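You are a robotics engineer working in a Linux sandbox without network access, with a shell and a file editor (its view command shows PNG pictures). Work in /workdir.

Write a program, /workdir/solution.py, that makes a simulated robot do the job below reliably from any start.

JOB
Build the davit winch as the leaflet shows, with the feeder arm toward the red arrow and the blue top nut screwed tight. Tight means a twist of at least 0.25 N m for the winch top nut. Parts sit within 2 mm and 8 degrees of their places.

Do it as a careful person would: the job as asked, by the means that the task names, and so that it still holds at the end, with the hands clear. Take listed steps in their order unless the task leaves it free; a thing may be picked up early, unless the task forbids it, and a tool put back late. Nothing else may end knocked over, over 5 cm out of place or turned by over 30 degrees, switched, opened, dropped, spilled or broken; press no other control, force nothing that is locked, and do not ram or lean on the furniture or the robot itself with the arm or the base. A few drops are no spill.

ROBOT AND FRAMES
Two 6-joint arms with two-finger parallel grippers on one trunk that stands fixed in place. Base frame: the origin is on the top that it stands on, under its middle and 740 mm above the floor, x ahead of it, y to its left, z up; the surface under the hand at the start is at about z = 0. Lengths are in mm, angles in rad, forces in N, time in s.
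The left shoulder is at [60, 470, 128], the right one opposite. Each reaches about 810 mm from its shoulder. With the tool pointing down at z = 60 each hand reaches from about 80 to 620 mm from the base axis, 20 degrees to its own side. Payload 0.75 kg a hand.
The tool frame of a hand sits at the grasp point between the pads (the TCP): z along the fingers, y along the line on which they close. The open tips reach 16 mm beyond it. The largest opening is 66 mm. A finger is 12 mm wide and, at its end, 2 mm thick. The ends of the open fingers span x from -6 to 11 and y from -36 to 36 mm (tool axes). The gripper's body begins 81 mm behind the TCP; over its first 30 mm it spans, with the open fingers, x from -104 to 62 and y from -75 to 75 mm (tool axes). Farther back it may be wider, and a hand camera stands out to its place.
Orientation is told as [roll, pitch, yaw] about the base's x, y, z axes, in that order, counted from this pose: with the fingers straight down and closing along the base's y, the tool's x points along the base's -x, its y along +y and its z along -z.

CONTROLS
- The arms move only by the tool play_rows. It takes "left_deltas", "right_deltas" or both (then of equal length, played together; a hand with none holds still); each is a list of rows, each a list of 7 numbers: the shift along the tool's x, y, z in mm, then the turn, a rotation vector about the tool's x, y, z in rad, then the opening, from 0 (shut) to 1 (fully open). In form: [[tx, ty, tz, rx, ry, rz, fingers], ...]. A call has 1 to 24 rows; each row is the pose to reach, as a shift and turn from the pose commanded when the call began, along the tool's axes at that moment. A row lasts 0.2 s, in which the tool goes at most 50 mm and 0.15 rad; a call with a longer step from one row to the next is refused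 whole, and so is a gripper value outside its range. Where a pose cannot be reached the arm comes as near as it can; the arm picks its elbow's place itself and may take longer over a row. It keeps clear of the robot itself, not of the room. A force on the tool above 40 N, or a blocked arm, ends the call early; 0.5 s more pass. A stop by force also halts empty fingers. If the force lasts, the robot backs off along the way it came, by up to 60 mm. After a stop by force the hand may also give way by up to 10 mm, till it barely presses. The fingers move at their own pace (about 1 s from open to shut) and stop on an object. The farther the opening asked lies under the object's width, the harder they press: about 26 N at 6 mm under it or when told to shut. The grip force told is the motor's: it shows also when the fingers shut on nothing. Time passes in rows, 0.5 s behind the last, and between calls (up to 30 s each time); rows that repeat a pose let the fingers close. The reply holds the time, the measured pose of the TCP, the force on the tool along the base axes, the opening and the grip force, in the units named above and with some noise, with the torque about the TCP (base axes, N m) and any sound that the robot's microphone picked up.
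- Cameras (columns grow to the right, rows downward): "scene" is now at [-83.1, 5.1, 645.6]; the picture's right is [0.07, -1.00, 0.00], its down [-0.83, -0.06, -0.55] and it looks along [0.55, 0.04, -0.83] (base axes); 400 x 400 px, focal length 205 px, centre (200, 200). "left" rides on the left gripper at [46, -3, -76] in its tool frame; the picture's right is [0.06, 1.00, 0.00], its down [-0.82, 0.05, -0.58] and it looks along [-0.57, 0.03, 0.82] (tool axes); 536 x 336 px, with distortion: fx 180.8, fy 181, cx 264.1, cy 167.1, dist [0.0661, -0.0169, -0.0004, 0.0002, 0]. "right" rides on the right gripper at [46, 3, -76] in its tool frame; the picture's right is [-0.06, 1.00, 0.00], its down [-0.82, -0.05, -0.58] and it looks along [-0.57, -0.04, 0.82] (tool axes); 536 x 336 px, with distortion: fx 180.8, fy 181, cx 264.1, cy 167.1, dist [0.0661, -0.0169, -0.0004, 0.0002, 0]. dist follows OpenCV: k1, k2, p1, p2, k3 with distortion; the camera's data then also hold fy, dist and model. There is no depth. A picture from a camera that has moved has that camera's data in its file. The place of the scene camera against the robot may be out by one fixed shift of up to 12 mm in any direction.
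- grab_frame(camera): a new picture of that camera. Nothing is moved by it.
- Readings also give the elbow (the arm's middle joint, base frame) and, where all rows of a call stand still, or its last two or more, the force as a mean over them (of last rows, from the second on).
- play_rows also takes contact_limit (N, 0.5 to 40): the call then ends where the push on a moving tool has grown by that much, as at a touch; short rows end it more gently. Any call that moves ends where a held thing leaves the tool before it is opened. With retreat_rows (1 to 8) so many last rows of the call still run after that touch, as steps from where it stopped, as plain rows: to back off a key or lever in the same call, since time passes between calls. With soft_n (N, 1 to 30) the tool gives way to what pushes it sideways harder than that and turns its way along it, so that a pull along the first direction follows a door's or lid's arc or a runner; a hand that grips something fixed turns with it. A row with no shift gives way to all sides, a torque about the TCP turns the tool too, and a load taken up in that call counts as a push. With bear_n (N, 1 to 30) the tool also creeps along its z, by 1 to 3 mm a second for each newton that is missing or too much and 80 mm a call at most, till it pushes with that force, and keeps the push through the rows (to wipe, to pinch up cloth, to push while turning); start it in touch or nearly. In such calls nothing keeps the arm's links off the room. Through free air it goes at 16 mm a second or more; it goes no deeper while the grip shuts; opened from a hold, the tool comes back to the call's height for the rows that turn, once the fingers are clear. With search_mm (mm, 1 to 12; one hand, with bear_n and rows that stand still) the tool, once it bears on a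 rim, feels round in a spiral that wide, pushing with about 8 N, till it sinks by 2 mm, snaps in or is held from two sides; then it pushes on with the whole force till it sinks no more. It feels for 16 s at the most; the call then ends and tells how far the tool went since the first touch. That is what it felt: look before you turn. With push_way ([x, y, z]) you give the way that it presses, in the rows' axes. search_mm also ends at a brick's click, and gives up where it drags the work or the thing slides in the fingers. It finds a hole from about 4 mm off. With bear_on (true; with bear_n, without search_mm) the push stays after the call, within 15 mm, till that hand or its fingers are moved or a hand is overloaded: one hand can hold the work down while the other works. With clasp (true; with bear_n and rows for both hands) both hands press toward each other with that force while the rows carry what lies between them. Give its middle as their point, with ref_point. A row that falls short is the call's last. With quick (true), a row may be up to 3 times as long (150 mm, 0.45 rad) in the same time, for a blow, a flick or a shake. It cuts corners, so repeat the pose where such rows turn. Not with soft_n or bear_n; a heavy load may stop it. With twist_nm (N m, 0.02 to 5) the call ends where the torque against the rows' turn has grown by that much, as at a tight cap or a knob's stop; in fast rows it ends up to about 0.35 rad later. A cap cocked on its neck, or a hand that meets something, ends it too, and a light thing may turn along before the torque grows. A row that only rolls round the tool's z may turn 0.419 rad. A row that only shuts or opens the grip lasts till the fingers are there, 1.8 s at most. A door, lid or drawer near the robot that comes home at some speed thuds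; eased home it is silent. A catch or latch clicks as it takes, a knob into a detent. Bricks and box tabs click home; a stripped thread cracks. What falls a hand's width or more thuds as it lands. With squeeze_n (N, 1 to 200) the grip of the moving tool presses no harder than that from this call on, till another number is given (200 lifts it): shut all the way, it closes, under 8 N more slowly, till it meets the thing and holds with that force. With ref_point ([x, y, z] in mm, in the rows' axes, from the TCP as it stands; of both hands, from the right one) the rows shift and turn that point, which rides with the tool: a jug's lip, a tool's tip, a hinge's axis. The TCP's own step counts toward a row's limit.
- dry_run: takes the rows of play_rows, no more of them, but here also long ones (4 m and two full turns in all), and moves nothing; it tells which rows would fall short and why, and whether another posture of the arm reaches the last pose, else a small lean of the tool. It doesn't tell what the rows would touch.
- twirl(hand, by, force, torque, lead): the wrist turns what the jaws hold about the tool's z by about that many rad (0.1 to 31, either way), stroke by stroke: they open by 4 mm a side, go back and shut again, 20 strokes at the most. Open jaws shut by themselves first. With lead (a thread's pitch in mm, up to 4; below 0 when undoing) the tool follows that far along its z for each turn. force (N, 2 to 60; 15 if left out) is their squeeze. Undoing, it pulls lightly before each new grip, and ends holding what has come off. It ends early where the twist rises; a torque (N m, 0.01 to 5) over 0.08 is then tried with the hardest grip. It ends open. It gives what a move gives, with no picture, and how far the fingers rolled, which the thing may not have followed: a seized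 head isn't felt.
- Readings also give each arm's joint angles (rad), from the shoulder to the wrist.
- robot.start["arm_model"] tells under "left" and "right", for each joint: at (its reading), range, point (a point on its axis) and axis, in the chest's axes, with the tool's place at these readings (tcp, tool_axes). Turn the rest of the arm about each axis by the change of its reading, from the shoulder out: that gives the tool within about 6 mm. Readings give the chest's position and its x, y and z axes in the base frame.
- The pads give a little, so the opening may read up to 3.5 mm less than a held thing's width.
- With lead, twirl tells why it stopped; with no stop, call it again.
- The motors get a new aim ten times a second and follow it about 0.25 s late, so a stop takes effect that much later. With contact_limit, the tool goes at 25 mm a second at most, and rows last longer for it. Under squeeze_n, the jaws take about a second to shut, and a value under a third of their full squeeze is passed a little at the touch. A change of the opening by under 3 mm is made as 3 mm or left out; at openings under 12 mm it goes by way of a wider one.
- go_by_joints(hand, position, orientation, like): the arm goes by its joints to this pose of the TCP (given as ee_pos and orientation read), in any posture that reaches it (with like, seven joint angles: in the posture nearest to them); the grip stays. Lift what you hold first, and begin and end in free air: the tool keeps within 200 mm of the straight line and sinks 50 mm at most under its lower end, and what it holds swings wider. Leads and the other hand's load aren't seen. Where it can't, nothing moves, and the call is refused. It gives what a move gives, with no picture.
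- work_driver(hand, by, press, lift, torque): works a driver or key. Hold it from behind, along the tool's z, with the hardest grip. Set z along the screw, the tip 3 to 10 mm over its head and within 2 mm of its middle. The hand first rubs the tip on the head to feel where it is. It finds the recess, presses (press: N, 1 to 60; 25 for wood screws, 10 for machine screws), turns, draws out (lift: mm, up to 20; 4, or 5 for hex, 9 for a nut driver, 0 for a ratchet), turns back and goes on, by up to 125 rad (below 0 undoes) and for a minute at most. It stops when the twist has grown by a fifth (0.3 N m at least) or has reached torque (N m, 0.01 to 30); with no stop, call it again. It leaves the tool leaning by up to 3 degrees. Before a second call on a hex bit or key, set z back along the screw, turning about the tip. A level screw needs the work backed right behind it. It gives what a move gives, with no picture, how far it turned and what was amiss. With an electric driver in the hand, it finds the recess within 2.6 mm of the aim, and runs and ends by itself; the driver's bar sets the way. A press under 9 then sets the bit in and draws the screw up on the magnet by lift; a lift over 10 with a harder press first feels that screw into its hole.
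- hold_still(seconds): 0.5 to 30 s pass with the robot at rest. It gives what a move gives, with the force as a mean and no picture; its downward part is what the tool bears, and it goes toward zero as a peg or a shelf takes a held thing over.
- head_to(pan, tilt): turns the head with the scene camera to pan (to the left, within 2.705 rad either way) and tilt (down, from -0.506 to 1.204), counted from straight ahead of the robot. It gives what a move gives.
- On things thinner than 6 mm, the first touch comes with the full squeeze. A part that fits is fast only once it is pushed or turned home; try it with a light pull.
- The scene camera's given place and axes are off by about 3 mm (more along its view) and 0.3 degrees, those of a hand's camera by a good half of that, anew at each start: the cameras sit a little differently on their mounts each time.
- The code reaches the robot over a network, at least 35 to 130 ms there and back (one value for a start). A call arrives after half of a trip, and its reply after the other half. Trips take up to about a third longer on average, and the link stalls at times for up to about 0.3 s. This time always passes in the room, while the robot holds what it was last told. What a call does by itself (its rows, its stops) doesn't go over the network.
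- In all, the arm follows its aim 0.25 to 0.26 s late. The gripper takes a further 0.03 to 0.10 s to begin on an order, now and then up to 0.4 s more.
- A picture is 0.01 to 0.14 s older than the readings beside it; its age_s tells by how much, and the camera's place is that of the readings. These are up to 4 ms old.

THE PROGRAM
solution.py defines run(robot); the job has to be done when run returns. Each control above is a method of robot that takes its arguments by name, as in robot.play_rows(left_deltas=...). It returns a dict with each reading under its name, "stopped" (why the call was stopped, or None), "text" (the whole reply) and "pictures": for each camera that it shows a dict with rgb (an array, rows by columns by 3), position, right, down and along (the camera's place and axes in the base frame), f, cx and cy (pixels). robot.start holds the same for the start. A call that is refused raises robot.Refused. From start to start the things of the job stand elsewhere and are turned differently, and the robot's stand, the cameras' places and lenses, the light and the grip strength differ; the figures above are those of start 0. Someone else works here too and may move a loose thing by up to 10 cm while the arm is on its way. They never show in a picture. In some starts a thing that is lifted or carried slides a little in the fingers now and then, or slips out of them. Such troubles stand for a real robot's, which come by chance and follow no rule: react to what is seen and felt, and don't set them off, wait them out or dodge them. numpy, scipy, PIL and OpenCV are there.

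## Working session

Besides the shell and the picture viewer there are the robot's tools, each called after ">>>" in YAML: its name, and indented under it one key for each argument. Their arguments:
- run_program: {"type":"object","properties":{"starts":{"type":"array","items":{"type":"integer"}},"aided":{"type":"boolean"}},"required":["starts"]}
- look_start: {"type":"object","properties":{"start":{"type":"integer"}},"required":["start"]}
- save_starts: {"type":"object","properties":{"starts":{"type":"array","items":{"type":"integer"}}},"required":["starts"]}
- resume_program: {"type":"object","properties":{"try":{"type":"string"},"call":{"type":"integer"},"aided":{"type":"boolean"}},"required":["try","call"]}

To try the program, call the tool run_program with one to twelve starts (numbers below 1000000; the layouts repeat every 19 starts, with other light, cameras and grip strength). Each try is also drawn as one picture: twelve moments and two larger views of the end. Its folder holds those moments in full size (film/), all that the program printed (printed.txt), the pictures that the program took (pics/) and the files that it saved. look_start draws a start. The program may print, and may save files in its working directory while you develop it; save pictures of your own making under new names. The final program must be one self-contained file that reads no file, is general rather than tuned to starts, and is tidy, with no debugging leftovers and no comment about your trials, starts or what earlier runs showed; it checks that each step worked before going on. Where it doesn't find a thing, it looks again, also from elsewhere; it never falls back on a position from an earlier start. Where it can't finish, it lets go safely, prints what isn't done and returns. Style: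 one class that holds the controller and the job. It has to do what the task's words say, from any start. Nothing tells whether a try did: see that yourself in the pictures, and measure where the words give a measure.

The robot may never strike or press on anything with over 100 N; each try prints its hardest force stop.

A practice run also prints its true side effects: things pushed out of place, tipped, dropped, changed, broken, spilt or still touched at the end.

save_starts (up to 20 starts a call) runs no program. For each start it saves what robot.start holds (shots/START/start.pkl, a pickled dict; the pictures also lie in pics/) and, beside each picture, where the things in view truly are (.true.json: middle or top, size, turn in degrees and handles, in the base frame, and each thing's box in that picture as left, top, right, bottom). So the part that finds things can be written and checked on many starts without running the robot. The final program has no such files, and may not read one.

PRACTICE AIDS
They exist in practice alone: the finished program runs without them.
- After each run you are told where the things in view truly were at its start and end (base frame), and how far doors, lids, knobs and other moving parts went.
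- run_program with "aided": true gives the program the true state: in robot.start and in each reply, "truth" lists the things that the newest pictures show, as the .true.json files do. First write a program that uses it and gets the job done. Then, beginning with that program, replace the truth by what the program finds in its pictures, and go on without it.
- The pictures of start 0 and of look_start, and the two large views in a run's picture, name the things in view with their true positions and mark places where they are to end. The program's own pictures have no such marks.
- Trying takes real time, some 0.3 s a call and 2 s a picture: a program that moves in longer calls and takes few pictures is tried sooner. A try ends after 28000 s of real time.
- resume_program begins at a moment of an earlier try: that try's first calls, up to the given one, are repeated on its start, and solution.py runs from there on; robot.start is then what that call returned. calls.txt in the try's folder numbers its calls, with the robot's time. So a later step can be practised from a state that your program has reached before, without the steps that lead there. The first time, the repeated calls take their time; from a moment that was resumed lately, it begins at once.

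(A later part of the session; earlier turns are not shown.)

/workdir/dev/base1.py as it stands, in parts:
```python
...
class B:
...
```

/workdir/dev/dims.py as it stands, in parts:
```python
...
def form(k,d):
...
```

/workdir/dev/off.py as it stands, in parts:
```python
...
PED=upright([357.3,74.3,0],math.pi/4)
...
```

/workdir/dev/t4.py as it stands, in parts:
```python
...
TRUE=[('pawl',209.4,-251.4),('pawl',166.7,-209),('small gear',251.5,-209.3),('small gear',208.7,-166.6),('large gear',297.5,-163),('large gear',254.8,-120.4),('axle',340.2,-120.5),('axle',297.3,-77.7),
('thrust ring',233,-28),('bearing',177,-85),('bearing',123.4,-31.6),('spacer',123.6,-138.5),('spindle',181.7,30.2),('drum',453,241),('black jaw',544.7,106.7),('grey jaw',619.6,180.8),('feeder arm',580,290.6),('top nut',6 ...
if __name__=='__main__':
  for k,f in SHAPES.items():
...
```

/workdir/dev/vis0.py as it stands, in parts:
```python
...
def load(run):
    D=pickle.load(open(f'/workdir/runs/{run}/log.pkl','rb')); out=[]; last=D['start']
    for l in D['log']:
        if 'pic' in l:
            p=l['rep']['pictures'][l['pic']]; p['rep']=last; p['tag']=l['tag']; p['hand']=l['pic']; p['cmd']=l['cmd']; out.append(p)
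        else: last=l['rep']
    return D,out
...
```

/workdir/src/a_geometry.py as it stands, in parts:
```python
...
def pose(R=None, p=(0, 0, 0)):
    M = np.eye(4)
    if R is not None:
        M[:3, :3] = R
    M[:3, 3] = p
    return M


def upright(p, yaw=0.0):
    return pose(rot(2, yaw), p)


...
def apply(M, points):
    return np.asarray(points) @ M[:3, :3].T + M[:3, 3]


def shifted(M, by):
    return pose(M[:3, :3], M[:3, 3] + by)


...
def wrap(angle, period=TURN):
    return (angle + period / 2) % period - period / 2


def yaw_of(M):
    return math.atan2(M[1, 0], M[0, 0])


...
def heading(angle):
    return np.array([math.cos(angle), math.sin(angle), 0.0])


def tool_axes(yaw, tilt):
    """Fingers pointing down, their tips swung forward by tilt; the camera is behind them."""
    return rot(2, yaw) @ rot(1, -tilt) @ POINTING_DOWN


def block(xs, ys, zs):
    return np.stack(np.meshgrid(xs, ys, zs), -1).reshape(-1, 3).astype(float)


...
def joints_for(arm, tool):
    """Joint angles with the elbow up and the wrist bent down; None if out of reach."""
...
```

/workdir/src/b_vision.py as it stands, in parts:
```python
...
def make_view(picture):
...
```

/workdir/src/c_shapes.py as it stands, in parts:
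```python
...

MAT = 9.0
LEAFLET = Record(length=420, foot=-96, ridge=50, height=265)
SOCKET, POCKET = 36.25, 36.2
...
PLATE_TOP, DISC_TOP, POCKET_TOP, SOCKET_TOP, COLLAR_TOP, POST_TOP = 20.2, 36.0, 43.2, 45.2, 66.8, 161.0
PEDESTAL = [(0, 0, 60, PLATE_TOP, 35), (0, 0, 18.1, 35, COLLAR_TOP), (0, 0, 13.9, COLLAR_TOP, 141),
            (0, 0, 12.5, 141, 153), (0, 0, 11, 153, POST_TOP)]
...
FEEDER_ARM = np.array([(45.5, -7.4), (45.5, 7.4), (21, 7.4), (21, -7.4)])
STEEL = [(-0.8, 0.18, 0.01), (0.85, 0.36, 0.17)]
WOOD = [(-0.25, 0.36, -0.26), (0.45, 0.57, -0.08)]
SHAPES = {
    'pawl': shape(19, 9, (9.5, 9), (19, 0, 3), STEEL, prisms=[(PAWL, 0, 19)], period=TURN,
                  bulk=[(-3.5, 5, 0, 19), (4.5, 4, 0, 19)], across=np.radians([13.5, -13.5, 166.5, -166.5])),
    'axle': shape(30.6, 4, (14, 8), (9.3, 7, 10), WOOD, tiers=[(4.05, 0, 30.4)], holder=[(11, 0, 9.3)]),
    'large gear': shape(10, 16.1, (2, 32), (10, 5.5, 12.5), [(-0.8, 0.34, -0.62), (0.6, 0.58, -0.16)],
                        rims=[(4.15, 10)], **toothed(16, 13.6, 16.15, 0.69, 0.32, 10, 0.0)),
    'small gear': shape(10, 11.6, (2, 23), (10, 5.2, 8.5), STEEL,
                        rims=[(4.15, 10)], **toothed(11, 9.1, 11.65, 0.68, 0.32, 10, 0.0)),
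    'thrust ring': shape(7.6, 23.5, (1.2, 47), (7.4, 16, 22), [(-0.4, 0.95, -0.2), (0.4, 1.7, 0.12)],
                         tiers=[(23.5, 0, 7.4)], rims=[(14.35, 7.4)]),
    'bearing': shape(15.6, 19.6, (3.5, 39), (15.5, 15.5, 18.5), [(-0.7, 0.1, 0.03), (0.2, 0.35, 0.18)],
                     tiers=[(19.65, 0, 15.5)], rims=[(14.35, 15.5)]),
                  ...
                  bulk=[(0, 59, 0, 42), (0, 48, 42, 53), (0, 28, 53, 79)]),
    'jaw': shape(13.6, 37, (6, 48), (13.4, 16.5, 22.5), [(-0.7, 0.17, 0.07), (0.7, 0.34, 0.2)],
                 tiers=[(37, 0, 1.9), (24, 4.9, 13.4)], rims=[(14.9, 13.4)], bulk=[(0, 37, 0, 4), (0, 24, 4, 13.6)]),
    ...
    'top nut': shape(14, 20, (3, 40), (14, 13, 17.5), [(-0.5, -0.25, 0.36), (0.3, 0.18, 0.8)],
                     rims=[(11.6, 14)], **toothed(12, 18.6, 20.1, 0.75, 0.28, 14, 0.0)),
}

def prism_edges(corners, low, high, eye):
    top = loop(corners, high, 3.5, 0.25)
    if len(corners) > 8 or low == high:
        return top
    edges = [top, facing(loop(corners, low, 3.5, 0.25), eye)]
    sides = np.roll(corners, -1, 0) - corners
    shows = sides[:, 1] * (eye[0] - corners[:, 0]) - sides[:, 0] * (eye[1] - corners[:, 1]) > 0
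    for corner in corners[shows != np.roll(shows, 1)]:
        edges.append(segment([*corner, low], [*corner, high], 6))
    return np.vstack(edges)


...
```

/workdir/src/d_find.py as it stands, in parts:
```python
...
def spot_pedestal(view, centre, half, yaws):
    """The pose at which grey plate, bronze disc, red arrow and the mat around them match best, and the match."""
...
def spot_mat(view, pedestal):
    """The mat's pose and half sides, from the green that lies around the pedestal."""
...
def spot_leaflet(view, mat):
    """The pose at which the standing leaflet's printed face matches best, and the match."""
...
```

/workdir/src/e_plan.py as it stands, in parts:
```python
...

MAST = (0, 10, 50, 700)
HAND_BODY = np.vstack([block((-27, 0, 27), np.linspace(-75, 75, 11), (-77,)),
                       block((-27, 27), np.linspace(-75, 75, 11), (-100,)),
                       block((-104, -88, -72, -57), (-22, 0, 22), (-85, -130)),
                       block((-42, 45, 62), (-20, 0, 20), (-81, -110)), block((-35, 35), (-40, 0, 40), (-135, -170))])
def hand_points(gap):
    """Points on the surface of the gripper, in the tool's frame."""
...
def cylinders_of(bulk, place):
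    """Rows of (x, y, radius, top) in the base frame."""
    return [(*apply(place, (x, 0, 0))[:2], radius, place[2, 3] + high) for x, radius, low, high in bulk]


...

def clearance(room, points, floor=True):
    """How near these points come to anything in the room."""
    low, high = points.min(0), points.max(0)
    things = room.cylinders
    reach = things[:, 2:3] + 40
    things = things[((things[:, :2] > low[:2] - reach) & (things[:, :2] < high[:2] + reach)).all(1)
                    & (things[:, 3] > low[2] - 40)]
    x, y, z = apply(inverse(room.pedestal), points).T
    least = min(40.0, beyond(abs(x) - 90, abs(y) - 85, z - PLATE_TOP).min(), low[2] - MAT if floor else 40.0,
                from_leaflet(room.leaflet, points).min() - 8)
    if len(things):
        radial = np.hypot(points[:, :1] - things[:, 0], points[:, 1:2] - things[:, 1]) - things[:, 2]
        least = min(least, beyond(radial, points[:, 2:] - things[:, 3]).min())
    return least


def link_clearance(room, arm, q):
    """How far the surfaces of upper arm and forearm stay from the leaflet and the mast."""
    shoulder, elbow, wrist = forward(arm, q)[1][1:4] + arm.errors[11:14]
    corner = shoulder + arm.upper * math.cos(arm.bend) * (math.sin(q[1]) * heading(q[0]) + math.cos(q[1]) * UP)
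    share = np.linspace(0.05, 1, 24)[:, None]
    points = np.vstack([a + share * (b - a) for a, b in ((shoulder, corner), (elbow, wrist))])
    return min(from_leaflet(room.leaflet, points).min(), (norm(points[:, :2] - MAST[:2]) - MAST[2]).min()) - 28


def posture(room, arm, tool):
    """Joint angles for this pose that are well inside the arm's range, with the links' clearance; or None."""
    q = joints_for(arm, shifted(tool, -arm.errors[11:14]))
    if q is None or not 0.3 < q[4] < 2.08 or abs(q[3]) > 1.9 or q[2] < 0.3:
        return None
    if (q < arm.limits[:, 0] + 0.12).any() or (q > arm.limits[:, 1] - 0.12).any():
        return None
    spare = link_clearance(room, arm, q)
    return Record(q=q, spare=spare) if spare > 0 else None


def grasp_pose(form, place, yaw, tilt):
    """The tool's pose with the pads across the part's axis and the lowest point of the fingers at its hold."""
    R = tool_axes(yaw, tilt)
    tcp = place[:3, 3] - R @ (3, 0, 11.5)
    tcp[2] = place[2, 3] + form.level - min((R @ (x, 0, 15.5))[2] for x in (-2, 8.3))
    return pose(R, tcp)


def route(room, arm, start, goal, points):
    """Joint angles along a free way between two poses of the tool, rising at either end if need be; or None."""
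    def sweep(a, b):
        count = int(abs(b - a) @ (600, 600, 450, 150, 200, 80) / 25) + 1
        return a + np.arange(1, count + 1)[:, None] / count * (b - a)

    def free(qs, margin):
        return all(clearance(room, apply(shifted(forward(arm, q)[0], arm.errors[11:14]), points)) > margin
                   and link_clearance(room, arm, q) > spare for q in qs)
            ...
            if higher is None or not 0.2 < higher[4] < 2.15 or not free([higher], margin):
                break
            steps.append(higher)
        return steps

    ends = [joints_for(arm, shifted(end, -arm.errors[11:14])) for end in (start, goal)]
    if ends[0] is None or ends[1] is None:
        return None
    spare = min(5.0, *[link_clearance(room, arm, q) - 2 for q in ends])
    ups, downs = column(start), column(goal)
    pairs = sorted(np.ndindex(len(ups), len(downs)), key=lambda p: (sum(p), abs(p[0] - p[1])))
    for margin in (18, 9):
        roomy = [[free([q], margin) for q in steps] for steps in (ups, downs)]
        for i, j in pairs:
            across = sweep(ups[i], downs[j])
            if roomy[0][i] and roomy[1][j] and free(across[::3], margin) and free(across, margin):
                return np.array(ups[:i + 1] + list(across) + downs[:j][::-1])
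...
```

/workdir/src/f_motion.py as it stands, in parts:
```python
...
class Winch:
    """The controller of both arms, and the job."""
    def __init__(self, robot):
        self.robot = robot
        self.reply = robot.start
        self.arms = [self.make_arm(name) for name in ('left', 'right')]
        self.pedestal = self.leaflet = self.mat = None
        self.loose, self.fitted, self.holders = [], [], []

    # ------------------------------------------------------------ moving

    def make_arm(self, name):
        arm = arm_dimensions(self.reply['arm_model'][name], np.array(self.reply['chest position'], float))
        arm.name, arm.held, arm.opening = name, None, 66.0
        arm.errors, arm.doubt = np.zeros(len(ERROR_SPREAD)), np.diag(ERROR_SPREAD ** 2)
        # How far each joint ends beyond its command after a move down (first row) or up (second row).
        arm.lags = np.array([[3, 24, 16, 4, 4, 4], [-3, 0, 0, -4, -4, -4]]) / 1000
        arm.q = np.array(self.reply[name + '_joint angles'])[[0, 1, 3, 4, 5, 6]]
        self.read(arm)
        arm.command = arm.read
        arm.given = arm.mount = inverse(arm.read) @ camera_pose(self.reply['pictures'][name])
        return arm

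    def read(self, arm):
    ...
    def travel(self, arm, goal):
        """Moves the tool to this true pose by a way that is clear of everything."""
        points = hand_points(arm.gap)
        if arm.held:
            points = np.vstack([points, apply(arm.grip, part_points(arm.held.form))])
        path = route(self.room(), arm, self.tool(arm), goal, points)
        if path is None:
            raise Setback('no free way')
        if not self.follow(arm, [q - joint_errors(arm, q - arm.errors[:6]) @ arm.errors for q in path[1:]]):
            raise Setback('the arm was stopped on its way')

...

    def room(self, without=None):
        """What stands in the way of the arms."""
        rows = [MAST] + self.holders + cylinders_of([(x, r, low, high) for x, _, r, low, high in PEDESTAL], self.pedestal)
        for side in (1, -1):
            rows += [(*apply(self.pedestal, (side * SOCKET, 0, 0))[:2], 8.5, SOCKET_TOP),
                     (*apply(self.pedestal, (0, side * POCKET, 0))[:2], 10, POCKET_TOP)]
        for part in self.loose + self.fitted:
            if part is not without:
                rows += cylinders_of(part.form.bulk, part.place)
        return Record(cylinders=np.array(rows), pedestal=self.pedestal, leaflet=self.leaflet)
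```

```bash
cd /workdir && python3 - <<'E'
p='src/c_shapes.py'; s=open(p).read()
s=s.replace("0.69, 0.32, 10, 0.0)","0.69, 0.32, 10, 0.14)").replace("0.68, 0.32, 10, 0.0)","0.68, 0.32, 10, 0.21)").replace("0.28, 14, 0.0)","0.28, 14, 0.19)")
s=s.replace("[(-0.8, 0.18, 0.01), (0.85, 0.36, 0.17)]","[(-0.85, 0.18, 0.01), (1.0, 0.36, 0.18)]").replace("[(-0.7, 0.17, 0.07), (0.7, 0.34, 0.2)]","[(-0.8, 0.17, 0.07), (0.7, 0.34, 0.21)]").replace("[(-0.7, 0.1, 0.03), (0.2, 0.35, 0.18)]","[(-0.8, 0.1, 0.03), (0.2, 0.35, 0.19)]").replace("[(-0.8, 0.34, -0.62)","[(-0.9, 0.34, -0.62)")
s=s.replace('''def prism_edges(''','''def step(kind, x, y, seat, *gates, yaw=0.0):
    """A part's place on the pedestal, and the levels from which it is guided on its way down to it."""
    return Record(kind=kind, seat=upright((x, y, seat), yaw), gates=gates)


STEPS = [step('pawl', 0, POCKET, DISC_TOP, POCKET_TOP), step('pawl', 0, -POCKET, DISC_TOP, POCKET_TOP, yaw=math.pi),
         *[step('axle', side * SOCKET, 0, DISC_TOP, SOCKET_TOP) for side in (1, -1)],
         *[step('large gear', side * SOCKET, 0, SOCKET_TOP, 66.6) for side in (1, -1)],
         *[step('small gear', side * SOCKET, 0, SOCKET_TOP + 10, 66.6) for side in (1, -1)],
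         step('thrust ring', 0, 0, COLLAR_TOP, POST_TOP, 153, 141), step('bearing', 0, 0, 74.4, POST_TOP, 153, 141),
         step('spacer', 0, 0, 90, POST_TOP, 153, 141), step('bearing', 0, 0, 99, POST_TOP, 153, 141),
         step('drum', 0, 0, DISC_TOP, POST_TOP, 80), step('jaw', 0, 0, 115, POST_TOP, 153, 141),
         step('jaw', 0, 0, 128.5, POST_TOP, 153, 141), step('feeder arm', 0, 0, 142, POST_TOP, 153),
         step('spindle', 0, 0, 75.5, POST_TOP), step('top nut', 0, 0, 159, 172.5)]


def prism_edges(''')
open(p,'w').write(s)

p='src/e_plan.py'; s=open(p).read()
s=s.replace("MAST = (0, 10, 50, 700)","MAST = (0, 10, 50, 0, 700)")
s=s.replace('''    """Rows of (x, y, radius, top) in the base frame."""
    return [(*apply(place, (x, 0, 0))[:2], radius, place[2, 3] + high) for x, radius, low, high in bulk]''',
'''    """Rows of (x, y, radius, bottom, top) for a thing at this place."""
    return [(*apply(place, (x, 0, 0))[:2], radius, place[2, 3] + low, place[2, 3] + high) for x, radius, low, high in bulk]''')
s=s.replace("def clearance(room, points, floor=True):","def clearance(room, points, floor=True):")
s=s.replace("(things[:, 3] > low[2] - 40)","(things[:, 4] > low[2] - 40)").replace("points[:, 2:] - things[:, 3]","points[:, 2:] - things[:, 4]")
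s=s.replace("low[2] - MAT if floor else 40.0","low[2] - room.floor if floor else 40.0")
s=s.replace("- MAST[2]).min()) - 28","- MAST[2]).min()) - 38")
a=s.index("def posture("); b=s.index("def grasp_pose(")
s=s[:a]+'''def strain(room, arm, tool):
    """How awkward this pose is for the arm; infinite if it is out of range or the links have no room."""
    q = joints_for(arm, shifted(tool, -arm.errors[11:14]))
    if q is None or not 0.3 < q[4] < 2.1 or abs(q[3]) > 1.9 or q[2] < 0.25:
        return math.inf
    if (q < arm.limits[:, 0] + 0.12).any() or (q > arm.limits[:, 1] - 0.12).any():
        return math.inf
    spare = link_clearance(room, arm, q)
    if spare < 0:
        return math.inf
    return (3 * max(0.0, 1 - spare / 25) ** 2 + 8 * max(0.0, 0.8 - q[2]) ** 2 + 0.5 * q[3] ** 2 + 0.05 * q[5] ** 2
            + 8 * max(0.0, q[4] - 1.8) ** 2 + 8 * max(0.0, 0.7 - q[4]) ** 2)


'''+s[b:]
s=s.replace('''def route(room''','''TILTS = np.radians([0, 10, 20, 28, 36, 44])


def hold_costs(room, arms, form, place, rise, slack):
    """The cost of each way to hold a part at this place and to move it up by rise: by arm, tilt and yaw."""
    costs = np.full((len(arms), len(TILTS), len(form.across)), math.inf)
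    points = np.vstack([hand_points(form.width), hand_points(min(66, form.width + slack))[:-len(HAND_BODY)]])
    for a, t, k in np.ndindex(costs.shape):
        tool = grasp_pose(form, place, yaw_of(place) + form.across[k], TILTS[t])
        cost = strain(room, arms[a], tool)
        if cost < math.inf:
            cost = max(cost, strain(room, arms[a], shifted(tool, (rise + 25) * UP)))
        if cost < math.inf:
            free = clearance(room, np.vstack([apply(tool, points) + up * UP for up in (0, 12, 30)]), floor=False)
            costs[a, t, k] = cost + 6 * max(0.0, 1 - free / 8) ** 2 + (TILTS[t] - 0.2) ** 2 if free > 1 else math.inf
    return costs


def best_leg(form, from_costs, to_costs):
    """The cheapest way to take a part at one place and set it down at another."""
    turns = form.across[:, None] - form.across
    alike = abs(wrap(turns, form.period)) < 1e-6 if form.period else np.ones(turns.shape, bool)
    costs = np.where(alike, from_costs[..., :, None] + to_costs[..., None, :], math.inf)
    a, t, i, j = np.unravel_index(costs.argmin(), costs.shape)
    return Record(cost=costs[a, t, i, j], arm=a, tilt=TILTS[t], take=form.across[i], put=form.across[j])


def vantages(room, arm, target, distance):
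    """Poses of the tool from which its camera has the target well in view, the best first."""
    found, points = [], hand_points(66)
    natural = math.atan2(*(target - arm.shoulder)[1::-1])
    for swing, slope, _ in np.radians(block((-60, -40, -20, 0, 20, 40, 60), (40, 50, 60, 70, 80), (0,))):
        R = tool_axes(natural + swing, math.radians(82) - slope)
        eye = target + distance * (math.sin(slope) * UP - math.cos(slope) * heading(natural + swing))
        tool = pose(R, eye - R @ arm.mount[:3, 3])
        cost = strain(room, arm, tool) + 6 * (slope - 1.2) ** 2
        if cost < 6 and clearance(room, apply(tool, points)) > 19:
            found.append(Record(cost=cost, tool=tool))
    return sorted(found, key=lambda vantage: vantage.cost)


def route(room''')
s=s.replace("spare = min(5.0, *[link_clearance(room, arm, q) - 2 for q in ends])","spare = min(0.0, *[link_clearance(room, arm, q) - 2 for q in ends])")
open(p,'w').write(s)

p='src/f_motion.py'; s=open(p).read()
a=s.index("    def room(self")
s=s[:a]+'''    def parts_bulk(self, without=None):
        return self.holders + [row for part in self.loose + self.fitted if part is not without
                               for row in cylinders_of(part.form.bulk, part.place)]

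    def room(self, without=None):
        """What stands in the way of the arms."""
        rows = [MAST] + cylinders_of([tier[1:2] + tier[2:] for tier in PEDESTAL], self.pedestal) + self.parts_bulk(without)
        for side in (1, -1):
            rows += [(*apply(self.pedestal, (side * SOCKET, 0, 0))[:2], 8.5, DISC_TOP, SOCKET_TOP),
                     (*apply(self.pedestal, (0, side * POCKET, 0))[:2], 10, DISC_TOP, POCKET_TOP)]
        return Record(cylinders=np.array(rows), pedestal=self.pedestal, leaflet=self.leaflet, floor=self.floor)

    def park(self, arm):
        """Takes the hand out of the other's way, to its own side."""
        side = np.sign(arm.shoulder[1])
        if not arm.parked:
            self.travel(arm, pose(tool_axes(0, 0.2), arm.shoulder * (1, 1, 0) + (330, side * 10, 300)))
            arm.parked = True

    def use(self, arm):
        for other in self.arms:
            if other is not arm:
                self.park(other)
        arm.parked = False
'''
s=s.replace("        self.loose, self.fitted, self.holders = [], [], []\n","        self.loose, self.fitted, self.holders = [], [], []\n        self.floor = TALLEST\n")
s=s.replace("arm.name, arm.held, arm.opening = name, None, 66.0","arm.name, arm.held, arm.opening, arm.parked = name, None, 66.0, False")
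s=s.replace("path = route(self.room(), arm","path = route(self.room(arm.held), arm")
s=s.replace("tier[1:2] + tier[2:]","tier[1:]")
open(p,'w').write(s)
p='src/c_shapes.py'; s=open(p).read()
s=s.replace("MAT = 9.0\n","MAT, TALLEST = 9.0, 110.0\n")
open(p,'w').write(s)
E
cat > dev/p1.py <<'E'
from off import *
from f_motion import *
from t4 import TRUE
class R: pass
def mk(n):
    r=R(); r.start=pickle.load(open(f'/workdir/shots/{n}/start.pkl','rb')); w=Winch(r)
    v=make_view(r.start['pictures']['scene']); M,m=spot_pedestal(v,(350,0),300,np.radians([45])); w.mat=spot_mat(v,M); L,_=spot_leaflet(v,w.mat); w.leaflet=shifted(L,PED[:3,3]-M[:3,3]); w.pedestal=PED; w.floor=MAT
    for k,x,y in TRUE:
        k='jaw' if 'jaw' in k else k; f=SHAPES[k]; w.loose.append(Record(kind=k,form=f,place=upright([x,y,f.rests],math.pi/4)))
        w.holders+=[(x,y,r,f.rests+a,f.rests+b) for r,a,b in f.holder]
    return w
if __name__=='__main__':
  for n in map(int,sys.argv[1:]):
    w=mk(n); print(n,w.leaflet[:2,3])
    for st in STEPS:
        t=time.time(); part=[p for p in w.loose if p.kind==st.kind][0]; f=part.form; room=w.room(part); goal=PED@st.seat
        A=hold_costs(room,w.arms,f,part.place,20,12); B=hold_costs(room,w.arms,f,goal,st.gates[0]-st.seat[2,3],5); l=best_leg(f,A,B)
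        print('%-11s'%st.kind,'%.1f'%l.cost,'LR'[l.arm],np.degrees([l.tilt,wrap(l.take+math.pi/4),wrap(l.put+yaw_of(goal))]).round(),'from',*A.min(2).round(1),'to',*B.min(2).round(1),'%.1f'%(time.time()-t))
        w.loose.remove(part) if 0 else w.loose.pop([p is part for p in w.loose].index(True)); part.place=goal; w.fitted.append(part)
E
cd dev && sed -i 's/^views=pickle.*/views=pickle.load(open("\/tmp\/views.pkl","rb")) if "p1" not in sys.argv[0] else []/' t4.py && python3 p1.py 0 4
```

```text
0 [191.84 262.23]
pawl        5.1 R [36. 32. 32.] from [inf inf inf inf inf inf] [0.  0.  0.4 0.5 0.6 2. ] to [inf inf inf inf 3.8 4. ] [inf inf inf inf 3.5 3.9] 0.1
pawl        inf L [   0.   59. -122.] from [inf inf inf inf inf inf] [0.  0.  0.3 0.5 0.6 0.8] to [inf inf inf inf inf inf] [inf inf inf inf 3.6 inf] 0.1
axle        3.8 L [  36.  -65. -145.] from [inf inf inf inf 2.2 2.1] [1.1 1.  1.2 1.4 1.7 1.9] to [inf inf 1.1 1.2 1.6 1.9] [inf inf inf inf inf inf] 1.3
axle        2.2 R [20. 75. 65.] from [inf inf 1.1 1.2 1.5 2. ] [1.1 1.  1.1 1.4 1.7 1.9] to [inf inf 1.2 1.3 1.6 1.9] [inf inf 1.  1.1 1.4 1.8] 1.7
large gear  3.7 L [  44.  -71. -138.] from [inf inf inf inf inf 2.9] [0.  0.  0.2 0.4 0.6 0.8] to [inf inf 1.2 0.4 0.6 0.8] [inf inf inf inf inf inf] 0.6
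large gear  0.5 R [ 28. -48.  64.] from [inf inf 2.2 0.2 0.4 1.2] [0.  0.  0.2 0.4 0.6 0.7] to [inf inf 1.6 0.4 0.6 0.9] [inf inf 1.  0.1 0.4 0.8] 0.9
small gear  inf L [  0. 163. 163.] from [inf inf inf inf inf inf] [0.  0.  0.3 0.5 0.6 0.8] to [inf inf 3.6 3.8 4.1 4.4] [inf inf inf inf inf inf] 0.5
small gear  3.8 R [20. -0. 65.] from [inf inf inf 2.9 2.1 1.4] [0.  0.  0.3 0.5 0.6 0.8] to [inf inf 3.6 3.8 4.1 4.4] [inf inf 3.5 3.6 3.9 4.3] 0.5
thrust ring 0.8 L [  20. -155.  -85.] from [0.1 0.  0.3 0.4 0.6 inf] [0.  0.  0.1 0.4 0.6 0.8] to [inf 4.1 0.5 0.7 1.1 1.4] [inf inf inf 0.6 0.8 1.2] 2.2
bearing     2.0 L [ 20. -75. -55.] from [inf 0.7 0.  0.2 0.5 2.7] [0.  0.  0.2 0.4 0.6 0.7] to [1.9 1.9 2.  2.1 2.5 2.8] [inf inf inf 2.1 2.2 2.7] 2.2
spacer      4.6 R [  28. -165.   65.] from [inf inf 2.5 1.1 0.8 1.1] [0.  0.  0.2 0.5 0.6 0.8] to [4.  4.  4.1 4.2 4.5 4.9] [inf inf inf 4.2 4.3 4.7] 1.3
bearing     2.1 L [  0. -75. -55.] from [0.2 0.8 0.2 inf inf inf] [0.1 0.  0.1 0.4 0.7 1. ] to [1.9 1.8 1.9 2.  2.4 2.8] [inf inf inf 2.  2.1 2.5] 1.3
drum        0.0 L [ 10. -35. -55.] from [0.  0.  0.  0.2 0.6 0.8] [inf inf inf inf inf inf] to [1.2 0.  0.  0.1 0.4 0.8] [inf inf inf inf 0.2 0.6] 1.0
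jaw         0.6 L [ 28. -35. -55.] from [inf inf 1.3 0.1 0.4 0.8] [inf inf inf inf inf inf] to [0.4 0.4 0.4 0.5 0.8 1.2] [inf inf inf 0.5 0.6 0.9] 0.8
jaw         1.1 L [ 36. -45. -65.] from [inf inf inf 0.8 0.4 1. ] [inf inf inf inf inf inf] to [0.5 0.4 0.5 0.5 0.7 1.2] [inf inf inf 0.6 0.6 0.9] 0.8
feeder arm  6.3 L [10. -5. -5.] from [2.8 1.7 1.9 2.1 2.6 3. ] [inf inf inf inf inf inf] to [4.5 4.5 4.6 4.8 inf inf] [inf inf inf 4.7 inf inf] 0.7
spindle     3.3 L [ 10. -75. -55.] from [0.  0.  0.  0.1 0.5 0.8] [0.  0.  0.  0.1 0.4 0.8] to [inf 3.3 3.4 3.6 3.7 4.1] [inf inf inf inf 4.1 3.9] 1.5
top nut     1.8 L [ 36. -19. -49.] from [inf inf inf inf 1.6 1.9] [inf inf inf inf inf inf] to [0.  0.  0.  0.1 0.2 0.6] [inf inf inf 0.2 0.2 0.4] 0.3
4 [193.87 279.38]
pawl        5.1 R [36. 32. 32.] from [inf inf inf inf inf inf] [0.  0.  0.4 0.5 0.6 2. ] to [inf inf inf inf 3.8 4. ] [inf inf inf inf 3.5 3.9] 0.1
pawl        inf L [   0.   59. -122.] from [inf inf inf inf inf inf] [0.  0.  0.3 0.5 0.6 0.8] to [inf inf inf inf inf inf] [inf inf inf inf 3.6 inf] 0.2
axle        4.7 L [  44.  -55. -135.] from [inf inf inf inf 3.7 2.9] [1.1 1.  1.2 1.4 1.7 1.9] to [inf inf 1.1 1.2 1.6 1.9] [inf inf inf inf inf inf] 1.5
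axle        2.2 R [20. 75. 65.] from [inf inf 1.5 1.2 1.5 2. ] [1.1 1.  1.1 1.4 1.7 1.9] to [inf inf 1.2 1.3 1.6 1.9] [inf inf 1.  1.1 1.4 1.8] 2.2
large gear  inf L [  0. 154. 154.] from [inf inf inf inf inf inf] [0.  0.  0.2 0.4 0.6 0.8] to [inf inf 1.2 0.4 0.6 0.8] [inf inf inf inf inf inf] 0.7
large gear  0.5 R [ 28. -48.  64.] from [inf inf inf 0.6 0.4 1.1] [0.  0.  0.2 0.4 0.6 0.7] to [inf inf 2.1 0.4 0.6 0.9] [inf inf 1.  0.1 0.4 0.8] 1.1
small gear  inf L [  0. 163. 163.] from [inf inf inf inf inf inf] [0.  0.  0.3 0.5 0.6 0.8] to [inf inf 3.6 3.8 4.1 4.4] [inf inf inf inf inf inf] 0.6
small gear  3.8 R [20. -0. 65.] from [inf inf inf inf 1.6 1.4] [0.  0.  0.3 0.5 0.6 0.8] to [inf inf 3.6 3.8 4.1 4.4] [inf inf 3.5 3.6 3.9 4.3] 0.7
thrust ring 1.0 R [ 28. 105.  65.] from [0.4 0.  1.  0.5 0.8 inf] [0.  0.  0.1 0.4 0.6 0.8] to [inf 4.1 0.5 0.7 1.1 1.4] [inf inf inf 0.6 0.8 1.2] 2.3
bearing     2.0 L [ 20. -75. -55.] from [inf 0.2 0.  0.2 0.5 inf] [0.  0.  0.2 0.4 0.6 0.7] to [1.9 1.9 2.  2.1 2.5 2.8] [inf inf inf 2.1 2.2 2.7] 1.9
spacer      4.4 L [  28. -105.  -55.] from [inf inf 0.8 0.2 0.4 0.9] [0.  0.  0.2 0.5 0.6 0.8] to [4.  4.  4.1 4.2 4.5 4.9] [inf inf inf 4.2 4.3 4.7] 1.9
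bearing     1.9 L [  0. -75. -55.] from [0.  0.6 0.2 inf inf inf] [0.1 0.  0.1 0.4 0.7 1. ] to [1.9 1.8 1.9 2.  2.4 2.8] [inf inf inf 2.  2.1 2.5] 1.7
drum        0.0 L [ 10. -35. -55.] from [0.  0.  0.  0.2 0.6 0.8] [inf inf inf inf inf inf] to [1.2 0.  0.  0.1 0.4 0.8] [inf inf inf inf 0.2 0.6] 1.4
jaw         0.6 L [ 28. -35. -55.] from [inf inf 2.2 0.1 0.4 0.8] [inf inf inf inf inf inf] to [0.4 0.4 0.4 0.5 0.8 1.2] [inf inf inf 0.5 0.6 0.9] 0.9
jaw         1.1 L [ 36. -45. -65.] from [inf inf inf 1.1 0.4 1.2] [inf inf inf inf inf inf] to [0.5 0.4 0.5 0.5 0.7 1.2] [inf inf inf 0.6 0.6 0.9] 0.9
feeder arm  6.3 L [10. -5. -5.] from [2.9 1.7 1.9 2.1 2.6 3. ] [inf inf inf inf inf inf] to [4.5 4.5 4.6 4.8 inf inf] [inf inf inf 4.7 inf inf] 0.8
spindle     3.3 L [ 10. -75. -55.] from [0.  0.  0.  0.1 0.5 0.8] [0.  0.  0.  0.1 0.4 0.8] to [inf 3.3 3.4 3.6 3.7 4.1] [inf inf inf inf 4.1 3.9] 1.3
top nut     2.2 L [ 36. -19. -49.] from [inf inf inf inf  2.  2.] [inf inf inf inf inf inf] to [0.  0.  0.  0.1 0.2 0.6] [inf inf inf 0.2 0.2 0.4] 0.3
```

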